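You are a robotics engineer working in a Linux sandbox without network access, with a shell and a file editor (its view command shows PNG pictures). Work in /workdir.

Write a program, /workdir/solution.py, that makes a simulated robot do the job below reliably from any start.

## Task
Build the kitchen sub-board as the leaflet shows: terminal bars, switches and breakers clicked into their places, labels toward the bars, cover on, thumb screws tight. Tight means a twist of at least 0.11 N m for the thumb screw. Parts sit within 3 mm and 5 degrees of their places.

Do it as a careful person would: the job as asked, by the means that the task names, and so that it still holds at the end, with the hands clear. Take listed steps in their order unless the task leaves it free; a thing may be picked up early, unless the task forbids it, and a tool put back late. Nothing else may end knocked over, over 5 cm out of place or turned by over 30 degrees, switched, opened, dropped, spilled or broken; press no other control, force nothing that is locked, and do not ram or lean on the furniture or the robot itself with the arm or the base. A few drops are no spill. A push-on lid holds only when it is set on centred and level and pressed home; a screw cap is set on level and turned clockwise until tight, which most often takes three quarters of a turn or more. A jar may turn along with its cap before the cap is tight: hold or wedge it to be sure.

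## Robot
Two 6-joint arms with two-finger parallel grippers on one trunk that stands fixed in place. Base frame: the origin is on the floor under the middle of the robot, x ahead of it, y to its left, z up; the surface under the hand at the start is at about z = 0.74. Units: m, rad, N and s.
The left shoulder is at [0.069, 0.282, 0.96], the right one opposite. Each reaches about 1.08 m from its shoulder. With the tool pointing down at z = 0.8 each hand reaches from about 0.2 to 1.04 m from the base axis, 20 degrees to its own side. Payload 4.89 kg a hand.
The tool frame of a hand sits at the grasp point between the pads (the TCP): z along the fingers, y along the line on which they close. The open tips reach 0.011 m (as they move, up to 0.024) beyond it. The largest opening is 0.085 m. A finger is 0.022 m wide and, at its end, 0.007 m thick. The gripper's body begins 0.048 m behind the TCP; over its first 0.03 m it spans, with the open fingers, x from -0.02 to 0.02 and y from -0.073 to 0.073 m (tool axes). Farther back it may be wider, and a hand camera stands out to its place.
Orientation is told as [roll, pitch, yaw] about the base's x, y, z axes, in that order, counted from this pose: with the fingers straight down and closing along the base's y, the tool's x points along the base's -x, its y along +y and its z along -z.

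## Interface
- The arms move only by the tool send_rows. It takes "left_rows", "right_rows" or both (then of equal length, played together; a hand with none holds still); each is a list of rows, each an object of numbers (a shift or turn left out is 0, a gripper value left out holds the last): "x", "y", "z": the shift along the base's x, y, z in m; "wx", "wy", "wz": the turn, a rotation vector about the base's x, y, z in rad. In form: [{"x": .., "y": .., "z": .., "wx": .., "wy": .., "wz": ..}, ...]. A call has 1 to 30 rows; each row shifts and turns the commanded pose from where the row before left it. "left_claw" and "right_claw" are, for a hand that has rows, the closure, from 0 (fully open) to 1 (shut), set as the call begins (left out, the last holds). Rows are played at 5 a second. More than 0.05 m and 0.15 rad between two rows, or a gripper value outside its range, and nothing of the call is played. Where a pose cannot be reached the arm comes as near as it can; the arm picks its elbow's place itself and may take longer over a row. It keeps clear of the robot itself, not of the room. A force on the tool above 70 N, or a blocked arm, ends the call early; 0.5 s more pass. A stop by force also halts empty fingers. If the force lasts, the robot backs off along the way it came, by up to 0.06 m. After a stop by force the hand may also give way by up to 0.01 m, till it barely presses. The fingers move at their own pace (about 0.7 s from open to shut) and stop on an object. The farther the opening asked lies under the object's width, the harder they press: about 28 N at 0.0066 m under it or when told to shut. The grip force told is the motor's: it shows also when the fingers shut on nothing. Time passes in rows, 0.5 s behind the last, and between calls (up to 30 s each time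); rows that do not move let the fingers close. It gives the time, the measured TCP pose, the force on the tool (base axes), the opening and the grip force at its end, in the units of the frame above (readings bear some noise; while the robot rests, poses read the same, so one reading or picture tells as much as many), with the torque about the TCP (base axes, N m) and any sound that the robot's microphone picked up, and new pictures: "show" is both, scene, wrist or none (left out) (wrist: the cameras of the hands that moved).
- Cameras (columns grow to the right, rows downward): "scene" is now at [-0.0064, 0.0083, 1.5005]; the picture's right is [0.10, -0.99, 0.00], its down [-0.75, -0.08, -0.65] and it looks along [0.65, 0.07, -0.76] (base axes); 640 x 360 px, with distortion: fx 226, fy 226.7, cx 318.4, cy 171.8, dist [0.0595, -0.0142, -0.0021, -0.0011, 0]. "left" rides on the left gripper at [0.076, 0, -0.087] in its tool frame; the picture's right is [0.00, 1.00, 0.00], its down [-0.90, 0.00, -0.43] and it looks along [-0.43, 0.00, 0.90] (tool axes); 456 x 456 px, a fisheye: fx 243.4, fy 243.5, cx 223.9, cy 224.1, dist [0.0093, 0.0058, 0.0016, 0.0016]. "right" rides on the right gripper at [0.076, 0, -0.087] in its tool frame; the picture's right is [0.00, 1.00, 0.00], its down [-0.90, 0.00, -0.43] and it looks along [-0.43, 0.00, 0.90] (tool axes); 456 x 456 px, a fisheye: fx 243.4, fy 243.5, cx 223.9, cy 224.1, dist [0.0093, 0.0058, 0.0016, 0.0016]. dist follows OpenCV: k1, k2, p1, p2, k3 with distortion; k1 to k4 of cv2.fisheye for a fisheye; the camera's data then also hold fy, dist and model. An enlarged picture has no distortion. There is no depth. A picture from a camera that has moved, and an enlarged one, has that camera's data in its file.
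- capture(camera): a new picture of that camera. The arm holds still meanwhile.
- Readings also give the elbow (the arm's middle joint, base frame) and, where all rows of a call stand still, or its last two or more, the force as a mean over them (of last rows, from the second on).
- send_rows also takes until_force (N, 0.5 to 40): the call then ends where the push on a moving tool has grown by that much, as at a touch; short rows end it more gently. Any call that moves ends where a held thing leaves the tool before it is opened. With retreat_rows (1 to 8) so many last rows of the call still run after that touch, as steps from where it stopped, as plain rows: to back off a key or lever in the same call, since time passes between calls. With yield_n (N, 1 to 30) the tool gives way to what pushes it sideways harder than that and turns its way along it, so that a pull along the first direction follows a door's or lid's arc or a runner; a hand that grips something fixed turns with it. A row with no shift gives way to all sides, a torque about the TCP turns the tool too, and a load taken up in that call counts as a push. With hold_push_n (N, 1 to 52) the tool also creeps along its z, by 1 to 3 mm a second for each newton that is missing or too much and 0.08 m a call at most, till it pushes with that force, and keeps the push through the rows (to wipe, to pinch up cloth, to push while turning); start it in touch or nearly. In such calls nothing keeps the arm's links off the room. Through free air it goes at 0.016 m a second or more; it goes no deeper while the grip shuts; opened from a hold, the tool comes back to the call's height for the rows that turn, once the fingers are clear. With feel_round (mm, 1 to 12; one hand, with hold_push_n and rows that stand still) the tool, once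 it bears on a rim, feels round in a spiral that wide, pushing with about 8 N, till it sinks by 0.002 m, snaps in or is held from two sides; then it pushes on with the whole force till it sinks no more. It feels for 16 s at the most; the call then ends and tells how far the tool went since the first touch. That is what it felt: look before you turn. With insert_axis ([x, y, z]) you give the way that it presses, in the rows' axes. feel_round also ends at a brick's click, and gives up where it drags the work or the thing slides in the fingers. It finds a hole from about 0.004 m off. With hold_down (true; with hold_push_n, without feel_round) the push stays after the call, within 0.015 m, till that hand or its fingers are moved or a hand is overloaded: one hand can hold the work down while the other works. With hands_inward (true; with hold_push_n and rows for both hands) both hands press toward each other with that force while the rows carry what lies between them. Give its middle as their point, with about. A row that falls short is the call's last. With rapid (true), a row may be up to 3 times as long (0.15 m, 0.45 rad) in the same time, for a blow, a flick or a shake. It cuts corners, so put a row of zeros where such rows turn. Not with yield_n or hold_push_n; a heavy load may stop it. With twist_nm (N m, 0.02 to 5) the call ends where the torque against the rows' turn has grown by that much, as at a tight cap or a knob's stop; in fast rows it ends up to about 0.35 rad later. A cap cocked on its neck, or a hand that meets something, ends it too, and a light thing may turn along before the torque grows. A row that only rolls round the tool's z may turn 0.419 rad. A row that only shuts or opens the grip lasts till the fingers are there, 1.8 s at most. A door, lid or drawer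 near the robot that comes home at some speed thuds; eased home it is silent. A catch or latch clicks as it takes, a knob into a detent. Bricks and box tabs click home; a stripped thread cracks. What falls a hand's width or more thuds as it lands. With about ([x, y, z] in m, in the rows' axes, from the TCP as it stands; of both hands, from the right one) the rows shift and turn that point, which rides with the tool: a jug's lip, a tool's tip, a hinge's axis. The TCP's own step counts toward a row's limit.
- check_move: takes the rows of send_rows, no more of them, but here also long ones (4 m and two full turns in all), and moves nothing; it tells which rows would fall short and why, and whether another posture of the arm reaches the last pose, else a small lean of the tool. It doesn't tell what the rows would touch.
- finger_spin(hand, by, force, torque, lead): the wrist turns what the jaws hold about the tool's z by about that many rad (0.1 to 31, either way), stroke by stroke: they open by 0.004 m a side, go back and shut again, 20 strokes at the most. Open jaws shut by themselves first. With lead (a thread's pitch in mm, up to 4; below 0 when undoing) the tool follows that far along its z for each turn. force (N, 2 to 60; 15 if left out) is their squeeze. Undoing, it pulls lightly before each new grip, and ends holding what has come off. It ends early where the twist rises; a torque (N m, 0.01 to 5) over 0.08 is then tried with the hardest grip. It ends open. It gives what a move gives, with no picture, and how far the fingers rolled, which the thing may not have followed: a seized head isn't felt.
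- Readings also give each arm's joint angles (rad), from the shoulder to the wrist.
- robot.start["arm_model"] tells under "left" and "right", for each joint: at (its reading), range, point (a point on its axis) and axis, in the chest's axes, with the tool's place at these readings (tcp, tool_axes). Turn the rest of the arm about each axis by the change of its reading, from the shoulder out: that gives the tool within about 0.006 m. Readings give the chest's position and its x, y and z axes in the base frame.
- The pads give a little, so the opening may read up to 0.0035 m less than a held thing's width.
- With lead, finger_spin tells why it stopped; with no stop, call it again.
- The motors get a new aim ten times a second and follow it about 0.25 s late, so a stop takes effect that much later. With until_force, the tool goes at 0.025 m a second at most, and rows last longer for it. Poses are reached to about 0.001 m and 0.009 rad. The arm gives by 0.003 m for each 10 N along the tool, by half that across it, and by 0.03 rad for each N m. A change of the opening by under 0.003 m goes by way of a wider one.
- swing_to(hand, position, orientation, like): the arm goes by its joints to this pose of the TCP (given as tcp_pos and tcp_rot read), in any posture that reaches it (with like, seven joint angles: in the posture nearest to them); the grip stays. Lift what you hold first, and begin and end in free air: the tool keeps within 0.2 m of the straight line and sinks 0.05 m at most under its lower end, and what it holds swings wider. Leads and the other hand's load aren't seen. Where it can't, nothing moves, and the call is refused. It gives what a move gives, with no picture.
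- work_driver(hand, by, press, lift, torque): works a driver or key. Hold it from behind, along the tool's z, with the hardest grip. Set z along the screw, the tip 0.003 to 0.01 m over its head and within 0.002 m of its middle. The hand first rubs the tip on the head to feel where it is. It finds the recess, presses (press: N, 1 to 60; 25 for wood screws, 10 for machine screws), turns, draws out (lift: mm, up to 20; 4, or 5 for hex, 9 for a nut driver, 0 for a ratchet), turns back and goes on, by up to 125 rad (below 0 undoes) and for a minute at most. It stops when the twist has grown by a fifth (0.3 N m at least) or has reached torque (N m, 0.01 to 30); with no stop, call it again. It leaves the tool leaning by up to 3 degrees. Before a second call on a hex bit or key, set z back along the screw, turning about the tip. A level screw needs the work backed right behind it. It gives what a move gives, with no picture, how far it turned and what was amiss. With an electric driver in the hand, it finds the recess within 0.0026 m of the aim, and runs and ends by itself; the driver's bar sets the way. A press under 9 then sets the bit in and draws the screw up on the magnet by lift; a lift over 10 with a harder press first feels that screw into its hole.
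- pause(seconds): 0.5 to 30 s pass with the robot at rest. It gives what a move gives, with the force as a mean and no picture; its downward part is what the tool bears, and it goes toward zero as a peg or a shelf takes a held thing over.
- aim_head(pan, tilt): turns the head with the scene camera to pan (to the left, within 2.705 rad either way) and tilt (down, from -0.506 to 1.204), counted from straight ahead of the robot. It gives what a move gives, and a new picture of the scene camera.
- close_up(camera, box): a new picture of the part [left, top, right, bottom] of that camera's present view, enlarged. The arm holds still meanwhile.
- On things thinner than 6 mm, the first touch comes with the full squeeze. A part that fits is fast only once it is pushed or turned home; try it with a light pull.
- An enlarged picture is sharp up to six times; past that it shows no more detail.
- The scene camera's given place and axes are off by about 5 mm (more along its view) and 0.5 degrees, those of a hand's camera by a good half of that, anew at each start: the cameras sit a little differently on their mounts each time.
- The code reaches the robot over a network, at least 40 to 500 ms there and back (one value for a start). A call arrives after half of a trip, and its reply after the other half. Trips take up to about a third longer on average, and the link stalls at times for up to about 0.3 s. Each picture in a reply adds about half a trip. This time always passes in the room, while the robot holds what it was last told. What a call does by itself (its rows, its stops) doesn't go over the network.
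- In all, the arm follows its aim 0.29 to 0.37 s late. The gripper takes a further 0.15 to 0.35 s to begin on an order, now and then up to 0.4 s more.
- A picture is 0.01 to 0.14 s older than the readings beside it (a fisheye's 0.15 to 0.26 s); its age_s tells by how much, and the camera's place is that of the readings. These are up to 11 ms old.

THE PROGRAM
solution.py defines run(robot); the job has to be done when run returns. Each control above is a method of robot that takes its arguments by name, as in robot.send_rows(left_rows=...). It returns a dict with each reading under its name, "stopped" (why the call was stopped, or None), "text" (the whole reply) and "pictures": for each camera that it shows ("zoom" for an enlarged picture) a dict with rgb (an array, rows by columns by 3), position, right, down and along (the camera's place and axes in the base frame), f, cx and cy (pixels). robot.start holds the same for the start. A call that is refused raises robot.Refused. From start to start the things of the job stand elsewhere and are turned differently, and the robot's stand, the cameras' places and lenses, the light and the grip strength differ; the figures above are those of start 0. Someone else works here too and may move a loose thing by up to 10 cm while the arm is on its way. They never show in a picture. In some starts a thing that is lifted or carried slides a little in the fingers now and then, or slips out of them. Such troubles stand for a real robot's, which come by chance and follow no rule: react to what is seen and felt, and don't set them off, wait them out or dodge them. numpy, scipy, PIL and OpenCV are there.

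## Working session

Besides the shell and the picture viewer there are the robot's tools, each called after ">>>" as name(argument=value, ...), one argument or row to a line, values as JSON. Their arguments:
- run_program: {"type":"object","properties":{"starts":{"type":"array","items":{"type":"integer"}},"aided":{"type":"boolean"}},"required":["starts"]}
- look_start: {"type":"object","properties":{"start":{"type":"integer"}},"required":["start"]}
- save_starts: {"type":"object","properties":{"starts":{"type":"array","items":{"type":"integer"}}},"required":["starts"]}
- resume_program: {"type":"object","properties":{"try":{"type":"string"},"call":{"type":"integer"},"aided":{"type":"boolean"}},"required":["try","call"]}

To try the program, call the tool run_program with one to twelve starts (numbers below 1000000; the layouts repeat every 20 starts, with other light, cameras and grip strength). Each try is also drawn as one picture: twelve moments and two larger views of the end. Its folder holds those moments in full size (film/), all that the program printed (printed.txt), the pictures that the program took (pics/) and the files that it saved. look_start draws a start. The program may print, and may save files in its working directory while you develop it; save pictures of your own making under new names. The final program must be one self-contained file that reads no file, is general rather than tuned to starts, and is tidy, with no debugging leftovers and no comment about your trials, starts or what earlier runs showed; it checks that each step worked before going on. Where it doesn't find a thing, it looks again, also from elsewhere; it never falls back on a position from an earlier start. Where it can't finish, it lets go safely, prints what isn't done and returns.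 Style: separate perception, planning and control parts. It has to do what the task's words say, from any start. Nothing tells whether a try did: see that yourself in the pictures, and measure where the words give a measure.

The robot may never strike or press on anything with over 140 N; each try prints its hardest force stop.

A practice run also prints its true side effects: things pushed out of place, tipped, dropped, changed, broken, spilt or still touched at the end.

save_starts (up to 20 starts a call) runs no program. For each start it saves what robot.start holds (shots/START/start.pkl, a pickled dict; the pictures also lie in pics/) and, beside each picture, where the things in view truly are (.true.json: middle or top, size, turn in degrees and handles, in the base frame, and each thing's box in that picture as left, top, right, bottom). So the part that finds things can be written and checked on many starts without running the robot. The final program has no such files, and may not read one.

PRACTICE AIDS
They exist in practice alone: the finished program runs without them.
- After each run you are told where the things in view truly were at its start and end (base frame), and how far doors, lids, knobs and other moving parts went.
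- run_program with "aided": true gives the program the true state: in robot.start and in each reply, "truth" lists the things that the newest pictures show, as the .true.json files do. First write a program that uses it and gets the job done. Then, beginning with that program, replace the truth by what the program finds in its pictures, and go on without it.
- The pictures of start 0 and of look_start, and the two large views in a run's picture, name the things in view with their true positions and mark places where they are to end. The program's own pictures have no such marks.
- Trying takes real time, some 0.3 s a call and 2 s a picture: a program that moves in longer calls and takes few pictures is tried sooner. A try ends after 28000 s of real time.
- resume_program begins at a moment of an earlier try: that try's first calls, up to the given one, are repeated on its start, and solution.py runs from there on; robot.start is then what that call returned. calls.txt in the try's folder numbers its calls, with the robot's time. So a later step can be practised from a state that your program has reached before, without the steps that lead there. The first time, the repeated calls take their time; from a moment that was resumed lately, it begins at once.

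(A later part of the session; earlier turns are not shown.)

```bash
cd /workdir && cat src/c_perception.py
```

```text
# ======================================================================================
# Perception
# ======================================================================================

# Each colour's usual tints, as mean and spread of the three values that tints() gives.
PALETTE = (
    ("block", (0.015, 0.021, 0.09), (0.010, 0.020, 0.20)),
    ("blue", (-0.078, -0.295, -0.47), (0.019, 0.059, 0.21)),
    ("blue", (-0.113, -0.407, -0.30), (0.010, 0.031, 0.26)),
    ("board", (0.001, 0.039, 0.11), (0.009, 0.013, 0.14)),
    ("board", (0.010, 0.054, -0.11), (0.008, 0.014, 0.18)),
    ("brass", (-0.017, -0.040, -0.27), (0.024, 0.082, 0.23)),
    ("dark", (-0.014, -0.072, -0.94), (0.026, 0.050, 0.26)),
    ("dark", (-0.042, -0.140, -0.77), (0.011, 0.021, 0.18)),
    ("green", (-0.206, -0.051, -0.43), (0.032, 0.024, 0.19)),
    ("green", (-0.211, 0.015, -0.78), (0.040, 0.025, 0.14)),
    ("grey", (-0.048, -0.148, 0.10), (0.008, 0.015, 0.18)),
    ("grey", (-0.043, -0.132, -0.19), (0.010, 0.026, 0.23)),
    ("label", (-0.012, -0.096, 0.19), (0.070, 0.082, 0.20)),
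    ("label", (-0.041, -0.131, 0.31), (0.008, 0.014, 0.19)),
    ("orange", (0.198, 0.253, -0.58), (0.015, 0.034, 0.18)),
    ("orange", (0.157, 0.185, -0.29), (0.023, 0.039, 0.21)),
    ("paper", (-0.040, -0.123, 0.48), (0.008, 0.015, 0.13)),
    ("paper", (-0.030, -0.093, 0.15), (0.011, 0.022, 0.19)),
    ("purple", (0.038, -0.234, -0.53), (0.015, 0.026, 0.20)),
    ("purple", (0.040, -0.307, -0.23), (0.013, 0.024, 0.17)),
    ("red", (0.290, 0.099, -0.51), (0.039, 0.025, 0.19)),
    ("red", (0.384, 0.160, -0.56), (0.042, 0.028, 0.18)),
    ("slate", (-0.052, -0.158, -0.33), (0.007, 0.012, 0.21)),
    ("slate", (-0.037, -0.117, -0.58), (0.008, 0.017, 0.20)),
    ("steel", (-0.016, -0.056, -0.18), (0.013, 0.037, 0.19)),
    ("steel", (-0.043, -0.131, -0.04), (0.011, 0.021, 0.17)),
    ("table", (0.001, 0.003, -0.11), (0.008, 0.013, 0.15)),
    ("table", (-0.005, -0.009, 0.06), (0.008, 0.013, 0.12)),
    ("teal", (-0.233, -0.260, -0.35), (0.025, 0.023, 0.15)),
    ("teal", (-0.177, -0.183, -0.45), (0.031, 0.038, 0.19)),
    ("white", (-0.025, -0.076, -0.10), (0.010, 0.028, 0.21)),
    ("white", (-0.044, -0.135, 0.44), (0.008, 0.015, 0.18)),
    ("yellow", (0.009, 0.231, -0.16), (0.012, 0.041, 0.15)),
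    ("yellow", (0.028, 0.283, -0.36), (0.013, 0.030, 0.14)),
    ("other", (0.000, -0.100, 0.00), (0.300, 0.300, 1.00)),
)
COLOURS = sorted({row[0] for row in PALETTE})
PIXEL_OFFSET = (-0.15, -0.47)   # of an enlarged picture's middle from the stated one
WORK_AREA = np.array([(0.26, -0.72), (1.24, 0.82)])


def tints(rgb, table):
    """Redness, yellowness and log brightness of colours, taken relative to the table's colour."""
    red, green, blue = np.moveaxis((rgb + 4) / (table + 4), -1, 0)
    total = red + green + blue
    return np.stack([(red - green) / total, (red + green - 2 * blue) / (2 * total), np.log(total / 3)], -1)


def doubt(shifts, turns, axes=np.eye(3)):
    """A pose's uncertainty as a matrix, from its spreads in mm and rad along and about the axes."""
    return np.kron(np.eye(2), axes) * np.r_[np.broadcast_to(shifts, 3) * MM, np.broadcast_to(turns, 3)]


def moved(shape, pose, steps):
    """The pose after each step; steps turn the shape about its middle."""
    steps = np.reshape(steps, (-1, 6))
    poses = np.tile(np.eye(4), (len(steps), 1, 1))
    poses[:, :3, :3] = Rotation.from_rotvec(steps[:, 3:]).as_matrix() @ pose[:3, :3]
    poses[:, :3, 3] = apply(pose, shape.middle) + steps[:, :3] - poses[:, :3, :3] @ shape.middle
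    return poses


def resting(shape, up, yaw, place):
    """The pose in which the shape stands with its direction up on top, its middle over the place."""
    pose = turn(Z * yaw) @ swing(up, Z)
    lowest = apply(pose, shape.corners)[:, 2].min()
    return shift(*(place - np.r_[apply(pose, shape.middle)[:2], lowest])) @ pose


@dataclass
class Camera:
    """What has been learnt of a camera: its true pose in its stated one, and the table's colour in it."""
    correction: np.ndarray = field(default_factory=frame)
    table: np.ndarray = None

    def balance(self, views, table_z):
        x, y = np.mgrid[0.3:0.85:0.005, -0.6:0.5:0.005]
        points = np.c_[x.ravel(), y.ravel(), np.full(x.size, table_z)]
        samples = np.concatenate([sample(v.rgb, v.project(points)[v.holds(points)]) for v in views])
        self.table = np.median(samples, 0)
        for width in (0.05, 0.03, 0.02):
            self.table = np.median(samples[np.hypot(*tints(samples, self.table)[:, :2].T) < width], 0)


def sample(image, pixels):
    """The image's values at the pixels, interpolated."""
    rows = np.moveaxis(pixels[..., ::-1], -1, 0)
    return np.stack([ndimage.map_coordinates(layer, rows, order=1, mode="nearest")
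                     for layer in np.moveaxis(image, 2, 0)], -1)


def stated_pose(picture):
    return frame(np.column_stack([picture[k] for k in ("right", "down", "along")]), picture["position"])


class View:
    """An enlarged picture. robot_parts are the (shape, pose) of the robot that may show in it."""

    def __init__(self, picture, camera, robot_parts=()):
        self.rgb = np.asarray(picture["rgb"], np.float32)
        self.camera, self.robot_parts = camera, list(robot_parts)
        self.stated, self.f = stated_pose(picture), picture["f"]
        self.centre = np.array([picture["cx"], picture["cy"]]) + PIXEL_OFFSET
        self.size = np.array(self.rgb.shape[1::-1])

    @property
    def pose(self):
        return self.stated @ self.camera.correction

    def pixels(self, local):
        return self.centre + self.f * local[..., :2] / np.maximum(local[..., 2:], 1e-3)

    def project(self, points):
        return self.pixels(apply(inv(self.pose), points))

    def holds(self, points, border=3):
        pixels = self.project(points)
        return ((pixels > border) & (pixels < self.size - 1 - border)).all(-1)

    def distance(self, points):
        return np.linalg.norm(points - self.pose[:3, 3], axis=-1)

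    def cast(self, shape, pose, pixels):
        """Shape.cast through the pixels, and the rays' start and directions in the shape's frame."""
        local = inv(pose) @ self.pose
        rays = unit(np.c_[(pixels - self.centre) / self.f, np.ones(len(pixels))]) @ local[:3, :3].T
        return (*shape.cast(local[:3, 3], rays), local[:3, 3], rays)

    @cached_property
    def likeness(self):
        """For each colour a half-size map, from 0 to 1, of how well it explains the picture."""
        values = tints(cv2.pyrDown(self.rgb), self.camera.table).astype(np.float32)
        maps = np.zeros((len(COLOURS), *values.shape[:2]), np.float32)
        for colour, mean, spread in PALETTE:
            squares = (((values - np.float32(mean)) / np.float32(spread)) ** 2).sum(2)
            maps[COLOURS.index(colour)] += (1 + squares / 6) ** -4.5 / np.prod(spread)
        return (maps / maps.max(0)) ** 0.5

    def like(self, colours, pixels):
        """The likeness of the pixels to the colours (indices into COLOURS)."""
        column, row = np.moveaxis(np.clip(pixels / 2 + 0.5, 0, (self.size - 1) // 2).astype(int), -1, 0)
        return self.likeness[colours, row, column]

    @cached_property
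    def slopes(self):
        """The colour gradients along columns and rows, in units of the picture's usual gradient."""
        smooth = cv2.GaussianBlur(self.rgb, (0, 0), 0.9)
        slopes = np.dstack([cv2.Sobel(smooth, cv2.CV_32F, *order) for order in ((1, 0), (0, 1))])
        return slopes / max(np.median(np.linalg.norm(slopes, axis=2)), 1e-3)


class Sight:
    """A view, with the depth of what is known to stand in it."""
    CELL = 4

    def __init__(self, view, things):
        self.view = view
        grid = np.dstack(np.meshgrid(*(np.arange(0, n + self.CELL, self.CELL) for n in view.size)))
        depth = np.full(grid.shape[:2], np.inf)
        for shape, pose in view.robot_parts + [(thing.shape, thing.pose) for thing in things]:
            corners = view.project(apply(pose, shape.corners))
            inside = ((grid >= corners.min(0)) & (grid <= corners.max(0))).all(2)
            if inside.any():
                depth[inside] = np.minimum(depth[inside], view.cast(shape, pose, grid[inside])[0])
        self.depth = ndimage.minimum_filter(depth, 3)

    def depth_at(self, points):
        pixels = np.clip(self.view.project(points), 0, self.view.size - 1)
        column, row = np.moveaxis(np.round(pixels / self.CELL).astype(int), -1, 0)
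        return self.depth[row, column]

    def shows(self, points):
        near = self.view.distance(points) * (1 - 2 * self.CELL / self.view.f) - 2 * MM
        return self.view.holds(points) & (self.depth_at(points) > near)


class Patches:
    """Points on what a sight shows of a shape, with their colours. Those of the rim around the
    shape count against it."""

    def __init__(self, sight, shape, pose, count):
        self.view = view = sight.view
        corners = view.project(apply(pose, shape.corners))
        low, high = np.clip([corners.min(0), corners.max(0)], -20, view.size + 20)
        step = max(np.sqrt(np.prod(high - low) / count), 1.0)
        grid = np.dstack(np.meshgrid(*(np.arange(a - 1.5 * step, b + 2 * step, step) for a, b in zip(low, high))))
        depth, piece, _, eye, rays = view.cast(shape, pose, grid.reshape(-1, 2))
        gap, nearest = ndimage.distance_transform_edt((piece < 0).reshape(grid.shape[:2]), return_indices=True)
        nearest = np.ravel_multi_index(nearest.reshape(2, -1), gap.shape, mode="clip")
        keep = (gap.ravel() < 2.1) & (piece[nearest] >= 0)
        points = eye + rays[keep] * depth[nearest[keep], None]
        shown = sight.shows(apply(pose, points))
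        names, colours = np.unique(shape.colours[piece[nearest[keep]]][shown], return_inverse=True)
        on_shape = (piece[keep] >= 0)[shown]
        areas = np.bincount(colours[on_shape], minlength=len(names)) + 4.0
        self.points = points[shown]
        self.colours = np.array([COLOURS.index(name) for name in names], int)[colours]
        self.weights = np.where(on_shape, 1, -0.6) / np.sqrt(areas[colours])

    def scores(self, poses):
        local = inv(self.view.pose) @ poses
        pixels = self.view.pixels(self.points @ local[:, :3, :3].transpose(0, 2, 1) + local[:, None, :3, 3])
        return self.view.like(self.colours, pixels) @ self.weights


def colour_scorer(sights, shape, pose, count):
    """A function that tells for poses near this one how well the colours agree, 1 at best."""
    patches = [Patches(sight, shape, pose, count) for sight in sights]
    most = sum(p.weights[p.weights > 0].sum() for p in patches) + 1.0
    return lambda poses: sum(p.scores(poses) for p in patches) / most


def fit_colours(sights, shape, pose, spread):
    """The pose near this one at which the colours agree best."""
    random = np.random.default_rng(0)
    for _ in range(2):
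        scorer = colour_scorer(sights, shape, pose, 600)
        mean, width = np.zeros(6), np.ones(6)
        for _ in range(5):
            draws = mean + width * random.normal(size=(100, 6))
            scores = scorer(moved(shape, pose, draws @ spread.T)) - 0.002 * (draws ** 2).sum(1)
            best = draws[np.argsort(scores)[-14:]]
            mean, width = best.mean(0), 0.35 * width + 0.75 * best.std(0)
        pose, spread = moved(shape, pose, spread @ mean)[0], spread * 0.5
    return pose


class Outline:
    """The edges that a sight shows of a shape, and the picture's edges that belong to them."""

    def __init__(self, sight, shape, pose):
        self.view = view = sight.view
        points, along = shape.edges(apply(inv(pose), view.pose[:3, 3]))
        shown = sight.shows(apply(pose, points))
        self.points, self.along = points[shown], along[shown]
        pixels, normals, grain = self._drawn(pose)
        one, two = (view.cast(shape, pose, pixels + side * normals)[:3] for side in (-1, 1))
        distance, slack = view.distance(apply(pose, self.points)), 5 * grain + 0.3 * MM
        nearest = np.minimum(one[0], two[0])
        contrast = shape.colours[one[1]] != shape.colours[two[1]]
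        crease = (one[2] != two[2]) | (np.maximum(one[0], two[0]) > nearest + 2 * slack)
        keep = (np.abs(nearest - distance) < slack) & (contrast | crease)
        self.points, self.along, self.plain = self.points[keep], self.along[keep], contrast[keep]

    def _drawn(self, pose):
        """The points' pixels, the edges' normals in the picture, and a pixel's size at each point."""
        local = inv(self.view.pose) @ pose
        points = apply(local, self.points)
        pixels = self.view.pixels(points)
        ahead = unit(self.view.pixels(apply(local, self.points + self.along * 1e-5)) - pixels)
        return pixels, ahead[:, ::-1] * (1, -1), points[:, 2] / self.view.f

    def match(self, pose, reach):
        """Finds each point's edge along its normal, within reach mm or, at least, that many pixels."""
        pixels, self.normals, grain = self._drawn(pose)
        self.scale = np.maximum(MM / grain, 1.5)
        span = np.linspace(-1, 1, 21)
        offsets = span * (reach * self.scale + 1)[:, None]
        slopes = sample(self.view.slopes, pixels[:, None] + offsets[..., None] * self.normals[:, None])
        across = slopes[..., :3] * self.normals[:, None, :1] + slopes[..., 3:] * self.normals[:, None, 1:]
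        strength = np.linalg.norm(across, axis=2)
        before, at, after = strength[:, :-2], strength[:, 1:-1], strength[:, 2:]
        merit = ((at > before) & (at >= after)) * np.sqrt(at) * np.exp(-1.5 * span[1:-1] ** 2)
        best = np.arange(len(pixels)), merit.argmax(1)
        peak = 0.5 * (after - before)[best] / np.maximum((2 * at - before - after)[best], 1e-6)
        offset = offsets[:, 1:-1][best] + np.clip(peak, -0.5, 0.5) * (offsets[:, 1] - offsets[:, 0])
        self.found = pixels + offset[:, None] * self.normals
        self.trust = np.clip((at[best] * (merit[best] > 0) - 1) / 2, 0, 1)

    def misses(self, pose):
        """How far each point lies from its edge, in mm or, where pixels are coarse, in 1.5 pixels."""
        return ((self.view.project(apply(pose, self.points)) - self.found) * self.normals).sum(1) / self.scale

    def rates(self, pose, middle):
        """The change of the misses with a step of the shape about its middle, and with one of the camera."""
        points = apply(pose, self.points)
        local = apply(inv(self.view.pose), points)
        pull = np.c_[self.normals, -(self.normals * local[:, :2]).sum(1) / local[:, 2]]
        pull *= (self.view.f / local[:, 2] / self.scale)[:, None]
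        outer = pull @ self.view.pose[:3, :3].T
        return np.c_[outer, np.cross(points - middle, outer), -pull, -np.cross(local, pull)]


@dataclass
class Fit:
    pose: np.ndarray
    edges: float        # the share of the plain edges that were found where the pose puts them
    colours: float
    points: int

    @property
    def merit(self):
        return (self.edges + self.colours) / 2 if self.points >= 20 else 0.0


def fit_edges(sights, shape, pose, spread, reach=2.0, camera=None):
    """Draws the shape's edges onto the pictures' edges, from a pose that is known to within spread.
    If a camera is given, its correction is fitted too."""
    unknowns = 12 if camera else 6
    firmness = np.diag(np.r_[np.zeros(6), [(3 * MM) ** -2] * 3, [0.006 ** -2] * 3])[:unknowns, :unknowns]
    firmness[:6, :6] = np.linalg.inv(spread @ spread.T)
    total = np.zeros(unknowns)
    for stage, width in enumerate(np.geomspace(reach, 0.7, 5)):
        if stage % 2 == 0:
            outlines = [Outline(sight, shape, pose) for sight in sights]
        for outline in outlines:
            outline.match(pose, width)
        trust = np.concatenate([o.trust for o in outlines])
        for _ in range(3):
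            misses = np.concatenate([o.misses(pose) for o in outlines])
            rates = np.concatenate([o.rates(pose, apply(pose, shape.middle)) for o in outlines])[:, :unknowns]
            weighted = rates.T * (trust / (1 + (misses / (0.3 * width)) ** 2) ** 2 / 0.6 ** 2)
            step = -np.linalg.solve(weighted @ rates + firmness, weighted @ misses + firmness @ total)
            total += step
            pose = moved(shape, pose, step[:6])[0]
            if camera:
                camera.correction = camera.correction @ nudge(frame(), step[6:])
    plain = np.concatenate([o.plain for o in outlines])
    met = (trust * (np.abs(misses) < 0.5))[plain]
    return Fit(pose, met.sum() / max(len(met), 1), colour_scorer(sights, shape, pose, 600)(pose[None])[0], len(met))
```

```bash
cd /workdir && cat src/d_scene.py src/e_planning.py
```

```text
SURE_FIT, GOOD_FIT, FAIR_FIT = 0.7, 0.6, 0.45
ODD_UPS = tuple(unit(np.array(up, float)) for up in itertools.product((-1, 0, 1), repeat=3)
                if 0 < np.abs(up).sum() < 3)


def colour_spots(sights, thing, table_z, unexplained, count):
    """The places where most of the thing's colour shows, best first."""
    cell = 5 * MM
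    grid = np.dstack(np.meshgrid(*(np.arange(*span, cell) for span in WORK_AREA.T), indexing="ij"))
    size = 0.5 * thing.shape.radius / cell
    layers = []
    for height in np.array([0.2, 0.5, 0.9]) * thing.shape.corners[:, 2].max() + 5 * MM:
        points = np.dstack([grid, np.full(grid.shape[:2], table_z + height)])
        like, seen = np.zeros((2, *grid.shape[:2]))
        for sight in sights:
            shown = sight.shows(points)
            if unexplained:
                shown &= sight.depth_at(points) > sight.view.distance(points) + 0.08
            like += shown * sight.view.like(COLOURS.index(thing.colour), sight.view.project(points)) ** 2
            seen += shown
        like /= seen + 0.5
        layers.append(ndimage.gaussian_filter(like, 0.6 * size) - ndimage.gaussian_filter(like, 2 * size))
    evidence = np.max(layers, 0)
    peaks = (evidence == ndimage.maximum_filter(evidence, int(2 * size) + 3)) & (evidence > 0.3 * evidence.max())
    return grid[peaks][np.argsort(-evidence[peaks])][:count]


def rough_poses(sights, thing, place, ups):
    """The resting poses around a place whose colours agree best, best first."""
    shape = thing.shape
    span = np.linspace(-0.45, 0.45, 11) * shape.radius
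    steps = np.array([(x, y, 0, 0, 0, 0) for x in span for y in span])
    guesses = []
    for up in ups:
        turns = np.pi * 2 / (thing.symmetry if abs(up[2]) > 0.99 else 1)
        for yaw in np.arange(0, turns, np.pi / 15):
            pose = resting(shape, up, yaw, place)
            poses = moved(shape, pose, steps)
            scores = colour_scorer(sights, shape, pose, 200)(poses)
            guesses.append((scores.max(), poses[scores.argmax()]))
    chosen = []
    for _, pose in sorted(guesses, key=lambda guess: -guess[0]):
        if len(chosen) < 4 and all(apart(pose, other)[1] > 0.5 for other in chosen):
            chosen.append(pose)
    return chosen


def refine(sights, shape, pose, spread, rough=False):
    """Fits colours and then, unless rough, edges, from a pose that may be some way off."""
    pose = fit_colours(sights, shape, pose, spread)
    if rough:
        score = colour_scorer(sights, shape, pose, 1500)(pose[None])[0]
        return Fit(pose, score, score, 1500)
    return fit_edges(sights, shape, pose, spread, reach=max(2.5, 0.03 * shape.radius / MM))


def free_doubt(thing):
    """How far a thing may lie from the nearest of the poses that a search tries."""
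    size = thing.shape.radius / MM
    if not isinstance(thing, Part):
        return doubt((0.08 * size, 0.08 * size, 2), (0.004, 0.004, 0.08))
    tilt = min(0.15, 7 / size)
    return doubt((0.08 * size + 1, 0.08 * size + 1, 4), (tilt, tilt, 0.1))


def follow_up(sights, shape, pose, small, large):
    """Fits a pose that is most likely right to within small, but may be off by large."""
    fit = fit_edges(sights, shape, pose, small, reach=1.5)
    for factor in (0.5, 1.5):
        if fit.merit < SURE_FIT:
            fit = max(fit, refine(sights, shape, pose, factor * large), key=lambda fit: fit.merit)
    return fit


def levelled(pose, table_z):
    """The pose set flat on the table."""
    return shift(*pose[:2, 3], table_z) @ turn(Z * np.arctan2(pose[1, 0], pose[0, 0]))


def squared(hold, planned):
    """A part's pose in the tool once the pads have centred it and turned its faces parallel to them."""
    middle = apply(inv(planned), 0.015 * Z)
    pose = swing(hold[:3, :3] @ planned[1, :3], Y) @ frame(hold[:3, :3])
    return shift(*(apply(hold, middle) * (1, 0, 1) - apply(pose, middle))) @ pose


class Scene:
    """What is known of the table top."""

    def __init__(self):
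        self.table_z = 0.74
        self.box = back_box()
        self.parts = leaflet_parts()
        self.stands = [leaflet_stand("leaflet stand"), leaflet_stand("other stand")]
        self.boards = [parts_board("board with block", True), parts_board("plain board", False)]
        self.fitted = []

    @property
    def loose(self):
        return [part for part in self.parts if part not in self.fitted]

    def known(self, *but):
        things = [self.box, *self.stands, *self.boards, *self.loose]
        return [thing for thing in things if thing.pose is not None and thing not in but]

    def join(self, part):
        """From now on the part counts as a piece of the box."""
        self.fitted.append(part)
        self.box.shape = self.box.shape.with_parts([(part.shape, part.seat)])

    def sights(self, views, thing):
        return [Sight(view, self.known(thing, *self.boards)) for view in views]

    def obstacles(self, *but):
        table = Solids(shift(0.8, 0, self.table_z - 0.05)[None], np.array([[0.6, 1.5, 0.05]]), np.zeros(1))
        return Solids.joined([table] + [t.shape.solids(t.margin).at(t.pose) for t in self.known(*but)])

    def has_room(self, thing, pose):
        """Whether the thing can be there without reaching into anything that is known."""
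        others = [t.shape.solids().at(t.pose) for t in self.known(thing, *self.boards)]
        return not others or thing.shape.solids().at(pose).slack(Solids.joined(others)) > -9 * MM

    def search(self, thing, views, thorough=False, rough=False):
        """Looks for the thing everywhere in the views and notes its pose, or None. A thorough search
        also tries odd attitudes and places on top of other things; a rough one goes by colours alone."""
        sights = self.sights(views, thing)
        best = Fit(None, 0, 0, 0)
        odd = thorough and isinstance(thing, Part)
        for spot in colour_spots(sights, thing, self.table_z, not thorough, 4):
            above = np.r_[spot, self.table_z + thing.shape.middle[2]]
            near = sorted((s for s in sights if s.view.holds(above, 0)), key=lambda s: s.view.distance(above))
            for height in (0.005, 0.03) if odd else (0.005 * isinstance(thing, Part),):
                place = np.r_[spot, self.table_z + height]
                for pose in rough_poses(near[:4], thing, place, ODD_UPS if odd else thing.ups) if near else ():
                    fit = refine(near, thing.shape, pose, free_doubt(thing) * (2 if odd else 1), rough)
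                    if fit.merit > best.merit and self.has_room(thing, fit.pose):
                        best = fit
            if best.merit > GOOD_FIT:
                break
        thing.pose = best.pose if best.merit > FAIR_FIT else None
        return best

    def track(self, thing, views):
        """Brings the pose of a thing that should be about where it was up to date. Tells whether it is there."""
        middle = apply(thing.pose, thing.shape.middle)
        sights = self.sights([view for view in views if view.holds(middle, -100)], thing)
        if not sights:
            return False
        if thing is self.box:
            pose, small = levelled(thing.pose, self.table_z), doubt((1.5, 1.5, 0.4), (0.002, 0.002, 0.01))
            large = doubt((6, 6, 0.4), (0.002, 0.002, 0.05))
        else:
            pose, small, large = thing.pose, doubt(1, 0.02), free_doubt(thing)
        fit = follow_up(sights, thing.shape, pose, small, large)
        if fit.merit > FAIR_FIT:
            thing.pose = fit.pose
        return fit.merit > FAIR_FIT

    def track_held(self, part, view, tool):
        """The same for a part between the pads, where it can only slide and turn in their plane."""
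        small = doubt((1, 0.5, 1), (0.008, 0.02, 0.008), tool[:3, :3])
        large = doubt((5, 0.5, 5), (0.02, 0.12, 0.01), tool[:3, :3])
        fit = follow_up([Sight(view, [])], part.shape, part.pose, small, large)
        if fit.merit > FAIR_FIT:
            part.pose = fit.pose
        return fit.merit > FAIR_FIT

    def calibrate(self, camera, views):
        """Fits the camera's correction, the box's pose and the table's height to views of the box."""
        box, spread = self.box, doubt((5, 5, 4), (0.001, 0.001, 0.05))
        sights = self.sights(views, box)
        pose = levelled(fit_colours(sights, box.shape, box.pose, spread), self.table_z)
        before = camera.correction
        fit = fit_edges(sights, box.shape, pose, spread, reach=6, camera=camera)
        fit = fit_edges(sights, box.shape, levelled(fit.pose, fit.pose[2, 3]), spread, reach=2, camera=camera)
        if fit.merit < GOOD_FIT:
            camera.correction = before
            return False
        box.pose, self.table_z = fit.pose, fit.pose[2, 3]
        return True

    def confirm(self, part, view):
        """Whether the view shows the part in its seat; if so, it joins the box."""
        if not (self.track(self.box, [view]) and self.track(part, [view])):
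            return False
        local = inv(part.seat) @ inv(self.box.pose) @ part.pose
        if np.linalg.norm(apply(local, part.shape.middle) - part.shape.middle) > 2.5 * MM:
            return False
        self.join(part)
        return True
# ======================================================================================
# Planning
# ======================================================================================

DOWN = frame(np.diag([-1.0, 1.0, -1.0]))    # the tool's axes with the fingers straight down
CRUISE = 0.125                              # over the table, for the lowest point that travels
MOST_LEAN = 1.0
RELEASE_GAP = 2.5 * MM
MARGINS = {"finger": 1 * MM, "link": 2 * MM, "body": 6 * MM}


class Setback(Exception):
    """A step went otherwise than planned; it may be tried again."""


def beam(start, end, half, beyond):
    """A box around a link's axis: its pose and its half sides."""
    pose = shift(*(start + end) / 2) @ swing(Z, unit(end - start))
    return pose, (half, half, np.linalg.norm(end - start) / 2 + beyond)


class Arm:
    """Where an arm can put its hand, elbow up, and where its links then are."""
    UPPER, FORE, INSET, WRIST, HAND = 0.425, 0.392, 0.134, 0.1, 0.242
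    MOST_SPAN, MOST_ROLL = 0.811, 2.85

    def __init__(self, name):
        self.name, self.side = name, 1 if name == "left" else -1
        self.base = np.array([0.06, 0.42 * self.side, 0.96])

    def _wrist(self, place, pointing):
        """The wrist's centre, the normal of the arm's plane, and the direction of the link before the hand."""
        centre = place - self.HAND * pointing
        x, y, _ = centre - self.base
        heading = np.arctan2(y, x) + self.side * np.arcsin(min(1.0, self.INSET / np.hypot(x, y)))
        across = np.array([-np.sin(heading), np.cos(heading), 0])
        return centre, across, unit(np.cross(pointing, across))

    def roll(self, pose):
        """The last joint's angle at this pose of the tool."""
        ahead = self._wrist(pose[:3, 3], pose[:3, 2])[2]
        return np.arctan2(-pose[:3, 0] @ np.cross(ahead, pose[:3, 2]), -pose[:3, 0] @ ahead)

    def pose_at(self, place, pointing, roll):
        ahead = self._wrist(place, pointing)[2]
        x = -np.cos(roll) * ahead - np.sin(roll) * np.cross(ahead, pointing)
        return frame(np.column_stack([x, np.cross(pointing, x), pointing]), place)

    def links(self, pose):
        """The wrist and forearm as solids, or None if the pose is out of reach."""
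        centre, across, ahead = self._wrist(pose[:3, 3], pose[:3, 2])
        bend = centre - self.WRIST * ahead
        end = bend + self.side * self.INSET * across
        out = end - self.base
        span = np.linalg.norm(out)
        if not 0.22 < span < self.MOST_SPAN or abs(self.roll(pose)) > self.MOST_ROLL:
            return None
        along = (self.UPPER ** 2 - self.FORE ** 2 + span ** 2) / (2 * span)
        elbow = self.base + (along * out + np.sqrt(self.UPPER ** 2 - along ** 2) * np.cross(out, across)) / span
        poses, half = zip(beam(centre + 0.05 * pose[:3, 2], centre, 0.04, 0.045), beam(centre, bend, 0.038, 0.045),
                          beam(bend, end, 0.038, 0.045), beam(end, elbow, 0.04, 0.04))
        return Solids(np.array(poses), np.array(half), np.full(4, 8 * MM))

    def sweep(self, start, end):
        """Close-set poses from start (left out) to end, on which the last joint turns steadily."""
        rolls = self.roll(start), self.roll(end)
        turning = abs(rolls[1] - rolls[0]) + angle_between(start[:3, 2], end[:3, 2])
        count = int(max(apart(start, end)[0] / 0.0149, turning / 0.06)) + 1
        return [self.pose_at((1 - t) * start[:3, 3] + t * end[:3, 3], unit((1 - t) * start[:3, 2] + t * end[:3, 2]),
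                             (1 - t) * rolls[0] + t * rolls[1]) for t in np.arange(1, count + 1) / count]


@lru_cache(maxsize=None)
def hand_solids(opening):
    shape = hand_shape(opening)
    return shape.solids(np.array([MARGINS[kind] for kind in shape.colours[:-1]]))


@dataclass
class Rig:
    """An arm, its hand's opening, and the solids of what it holds in the tool's frame."""
    arm: Arm
    opening: float
    load: Solids = None

    @property
    def solids(self):
        hand = hand_solids(round(self.opening, 4))
        return Solids.joined([hand, self.load]) if self.load else hand

    def slack(self, poses, obstacles):
        """The least spare room at these poses; -1 if one is out of reach."""
        links = [self.arm.links(pose) for pose in poses]
        if not all(links):
            return -1.0
        return Solids.joined([self.solids.at(poses), *links]).slack(obstacles)

    def lowest(self, pose):
        solids = self.solids.at(pose)
        return (solids.poses[:, 2, 3] - (np.abs(solids.poses[:, 2, :3]) * solids.half).sum(1)).min()


def perches(rig, pose, table_z):
    """Poses over this one at travelling height, drawn back towards the shoulder more and more."""
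    rise = max(0.0, table_z + CRUISE - rig.lowest(pose))
    back = unit((rig.arm.base - pose[:3, 3]) * (1, 0.3, 0))
    return [shift(*(distance * back + rise * Z)) @ pose for distance in (0, 0.025, 0.05, 0.1, 0.17, 0.26)]


def perch(rig, pose, scene, obstacles):
    """The free pose at travelling height that is nearest to this one."""
    return max(perches(rig, pose, scene.table_z), key=lambda p: min(rig.slack([p], obstacles), 0))


def route(rig, start, goal, scene, obstacles):
    """Waypoints to the goal: straight if it is near, else up, across and down."""
    allowed = min(0.0, max(rig.slack([start], obstacles), -0.02), max(rig.slack([goal], obstacles), -0.002)) - 0.5 * MM

    def free(*stops):
        return all(rig.slack(rig.arm.sweep(a, b), obstacles) >= allowed for a, b in zip(stops, stops[1:]))

    def ways_up(pose):
        ways = []
        for top in perches(rig, pose, scene.table_z):
            rise = top[2, 3] - pose[2, 3]
            ways += [stops for stops in ([pose, shift(z=share * rise) @ pose, top] for share in (1, 0.4, 0))
                     if free(*stops)][:1]
        return ways

    if np.hypot(*(goal - start)[:2, 3]) < 0.06 and apart(start, goal)[1] < 0.3 and free(start, goal):
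        return [goal]
    pairs = itertools.product(enumerate(ways_up(start)), enumerate(ways_up(goal)))
    for (_, out), (_, into) in sorted(pairs, key=lambda pair: pair[0][0] + pair[1][0]):
        if free(out[-1], into[-1]):
            return out[1:] + into[::-1]
    raise Setback("there is no free way")


@dataclass(eq=False)
class Grasp:
    tool: np.ndarray    # the tool's pose in the part's frame
    width: float
    cost: float


def face_grasps(part, axis, block, extra_cost):
    """Grasps that pinch a block of the part along an axis, from all around and at many depths."""
    span = np.reshape(block[:6], (3, 2)) * MM
    closing, width = np.eye(3)[axis], span[axis, 1] - span[axis, 0]
    stations = [[span[k].mean()] if k == axis else np.arange(span[k, 0] + MM / 2, span[k, 1], MM) for k in range(3)]
    face = np.array(list(itertools.product(*stations)))
    enough = min(0.25 * len(face), 100)
    for tilt in np.radians(np.arange(-180, 180, 15)):
        pointing = apply(turn(closing * tilt), -Z)
        sideways = np.cross(closing, pointing)
        for depth, offset in itertools.product(np.arange(-16, 15, 2) * MM, np.arange(-12, 13, 4) * MM):
            tip = span.mean(1) + depth * pointing + offset * sideways
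            behind = (tip - face) @ pointing
            touched = face[(behind > 0) & (behind < PAD_LENGTH) & (np.abs((face - tip) @ sideways) < PAD_WIDTH / 2)]
            if len(touched) >= enough:
                lever = np.hypot(*(touched.mean(0) - span.mean(1))[:2])
                cost = extra_cost + 0.6 * np.log(400 / min(len(touched), 400)) + 40 * lever + 15 * abs(offset)
                for sign in (1, -1):
                    axes = np.column_stack([sign * sideways, sign * closing, pointing])
                    yield Grasp(frame(axes, tip - fingertip(width) * pointing), width, cost)


@lru_cache(maxsize=None)
def grasps(part):
    return [grasp for pinch in part.pinches for grasp in face_grasps(part, *pinch)]


@lru_cache(maxsize=None)
def suits(part, grasp):
    """Whether nothing of the hand but its pads meets the part."""
    hand = hand_solids(round(grasp.width + 2.6 * MM, 4)).at(grasp.tool @ shift(z=1.2 * MM))
    return hand.slack(part.shape.solids()) > 0


def standoff(part, tool, opening):
    """How far the tool, at this pose in the part's frame, has to draw back to be clear of the part."""
    return fingertip(opening) - apply(inv(tool), part.shape.corners)[:, 2].min() + 12 * MM


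def alike(part):
    """The turns after which the part looks the same."""
    return [turn(Z * 2 * np.pi * k / part.symmetry) for k in range(part.symmetry)]


def lean(tool):
    return np.arccos(np.clip(-tool[..., 2, 2], -1, 1))


def tightness(slack):
    return max(0.0, 1 - slack / (5 * MM)) ** 2


def pick_cost(arm, part, tool, width, obstacles):
    """The cost of picking with the tool at this pose, and the opening to come with; None if it cannot be done."""
    closed = Rig(arm, width).slack([tool @ shift(z=MM), shift(z=0.025) @ tool], obstacles)
    if closed < 0:
        return None
    options = []
    for gap, cost in ((7 * MM, 0), (3.5 * MM, 0.5)):
        opening = min(width + 2 * gap, WIDEST)
        back = standoff(part, inv(part.pose) @ tool, opening)
        slack = Rig(arm, opening).slack([tool @ shift(z=-share * back) for share in (0, 0.5, 1)], obstacles)
        if slack >= 0:
            options.append((cost + tightness(min(slack, closed)) + 0.03 * arm.roll(tool) ** 2, opening))
        if slack > 2 * MM:
            break
    return min(options, default=None)


def put_cost(arm, tool, width, obstacles):
    """The cost of letting go with the tool at this pose; None if it cannot be done."""
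    poses = [tool, tool @ shift(z=-0.03), shift(z=0.025) @ tool, shift(z=0.06) @ tool]
    slack = Rig(arm, width + 2 * RELEASE_GAP).slack(poses, obstacles)
    return tightness(slack) + 0.03 * arm.roll(tool) ** 2 if slack >= 0 else None


def best_put(arm, targets, tool, width, obstacles):
    """Of the part's target poses, the one that suits a hold (the tool in the part's frame), with its cost."""
    best = None
    for target in sorted(targets, key=lambda t: abs(arm.roll(t @ tool)))[:8]:
        cost = put_cost(arm, target @ tool, width, obstacles)
        if cost is not None and (best is None or cost < best[0]):
            best = cost, target
            if cost < 0.3:
                break
    return best


def free_places(scene, part, near):
    """A few level places on the table or on a board with room for the part and the fingers."""
    radius = np.hypot(*part.shape.corners[:, :2].T).max() + 8 * MM
    obstacles = scene.obstacles(part)
    places = []
    for x, y in itertools.product(np.arange(0.38, 0.8, 0.02), scene.box.pose[1, 3] + np.arange(-0.44, 0.45, 0.02)):
        z, level = scene.table_z, True
        for board in (board for board in scene.boards if board.pose is not None):
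            outside = (np.abs(apply(inv(board.pose), (x, y, z))[:2]) - board.shape.spans[0, :2, 1]).max()
            level &= abs(outside) > radius + 5 * MM
            z += board.shape.spans[0, 2, 1] * (outside < 0)
        column = Solids(shift(x, y, z + 0.16)[None], np.array([[radius, radius, 0.1]]), np.zeros(1))
        foot = Solids(shift(x, y, z + 0.07)[None], np.array([[radius, radius, 0.02]]), np.zeros(1))
        room = Solids.joined([column, foot, foot.at(shift(z=-0.045))]).slack(obstacles, 0.05) if level else -1
        if room > 0:
            places.append((np.hypot(x - near[0], y - near[1]) + abs(x - 0.55) - 6 * room, (x, y, z)))
    chosen = []
    for _, place in sorted(places):
        if len(chosen) < 3 and all(np.hypot(*np.subtract(place, other)[:2]) > 0.1 for other in chosen):
            chosen.append(np.array(place))
    return chosen


def set_down_targets(scene, part):
    """For each attitude in which the part may be set down, its poses at free places."""
    places = free_places(scene, part, part.pose[:3, 3])
    return [[resting(part.shape, up, yaw, place) for yaw in np.arange(12) * np.pi / 6]
            for up in part.rests for place in places]


@dataclass
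class Transfer:
    """How a part is to be picked and where it then goes."""
    arm: Arm
    tool: np.ndarray    # the tool's pose in the part's frame
    width: float
    opening: float
    target: np.ndarray
    to_seat: bool


def level_spin(part):
    """The turn of a round part about its axis that makes its y axis level."""
    slope_x, slope_y = part.pose[2, :2]
    if part.symmetry <= 2 or np.hypot(slope_x, slope_y) < 0.3:
        return frame()
    return turn(Z * np.arctan2(slope_y, slope_x))


def best_transfer(scene, part, arms, targets, to_seat, shunned):
    """The cheapest transfer of the part to one of the targets, which differ by turns about the upright."""
    obstacles, options = scene.obstacles(part), grasps(part)
    tools = np.array([grasp.tool for grasp in options])
    put_lean = lean(targets[0] @ tools)
    costs = np.array([grasp.cost for grasp in options]) + (3 if to_seat else 1) * put_lean ** 2
    queue = []
    for spin in (level_spin(part) @ spin for spin in alike(part)):
        picks = part.pose @ spin @ tools
        fine = (lean(picks) < MOST_LEAN) & (put_lean < (part.lean if to_seat else MOST_LEAN))
        fine &= picks[:, 2, 3] + 0.012 * picks[:, 2, 2] > scene.table_z
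        for arm in arms:
            total = costs + lean(picks) ** 2 + 0.7 * (arm.side * (part.pose[1, 3] - scene.box.pose[1, 3]) < 0)
            for pose in shunned:
                total = total + 2 * (np.abs(picks[:, :3, 1] @ pose[:3, 1]) > 0.9) * (picks[:, :3, 2] @ pose[:3, 2] > 0.95)
            queue += [(total[k], arm, spin, options[k]) for k in np.flatnonzero(fine)]
    best, best_cost, feasible, puts = None, np.inf, 0, {}
    for cost, arm, spin, grasp in sorted(queue, key=lambda entry: entry[0])[:3000]:
        if cost > best_cost or feasible > 30:
            break
        if not suits(part, grasp) or puts.get((arm, grasp), True) is None:
            continue
        pick = pick_cost(arm, part, part.pose @ spin @ grasp.tool, grasp.width, obstacles)
        if pick and (arm, grasp) not in puts:
            puts[arm, grasp] = best_put(arm, targets, grasp.tool, grasp.width, obstacles)
        if pick and puts[arm, grasp]:
            feasible += 1
            put, target = puts[arm, grasp]
            if cost + pick[0] + put < best_cost:
                best_cost = cost + pick[0] + put
                best = Transfer(arm, spin @ grasp.tool, grasp.width, pick[1], target @ inv(spin), to_seat)
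    return best


def seat_targets(scene, part):
    return [scene.box.pose @ part.seat @ spin for spin in alike(part)]


def plan_transfer(scene, part, arms, shunned=()):
    """Takes the part to its seat if one grasp can do that; else sets it down where and how the next can."""
    plan = best_transfer(scene, part, arms, seat_targets(scene, part), True, shunned)
    for targets in () if plan else set_down_targets(scene, part):
        plan = plan or best_transfer(scene, part, arms, targets, False, shunned)
    if not plan:
        raise Setback("there is no way to grasp it")
    return plan
```

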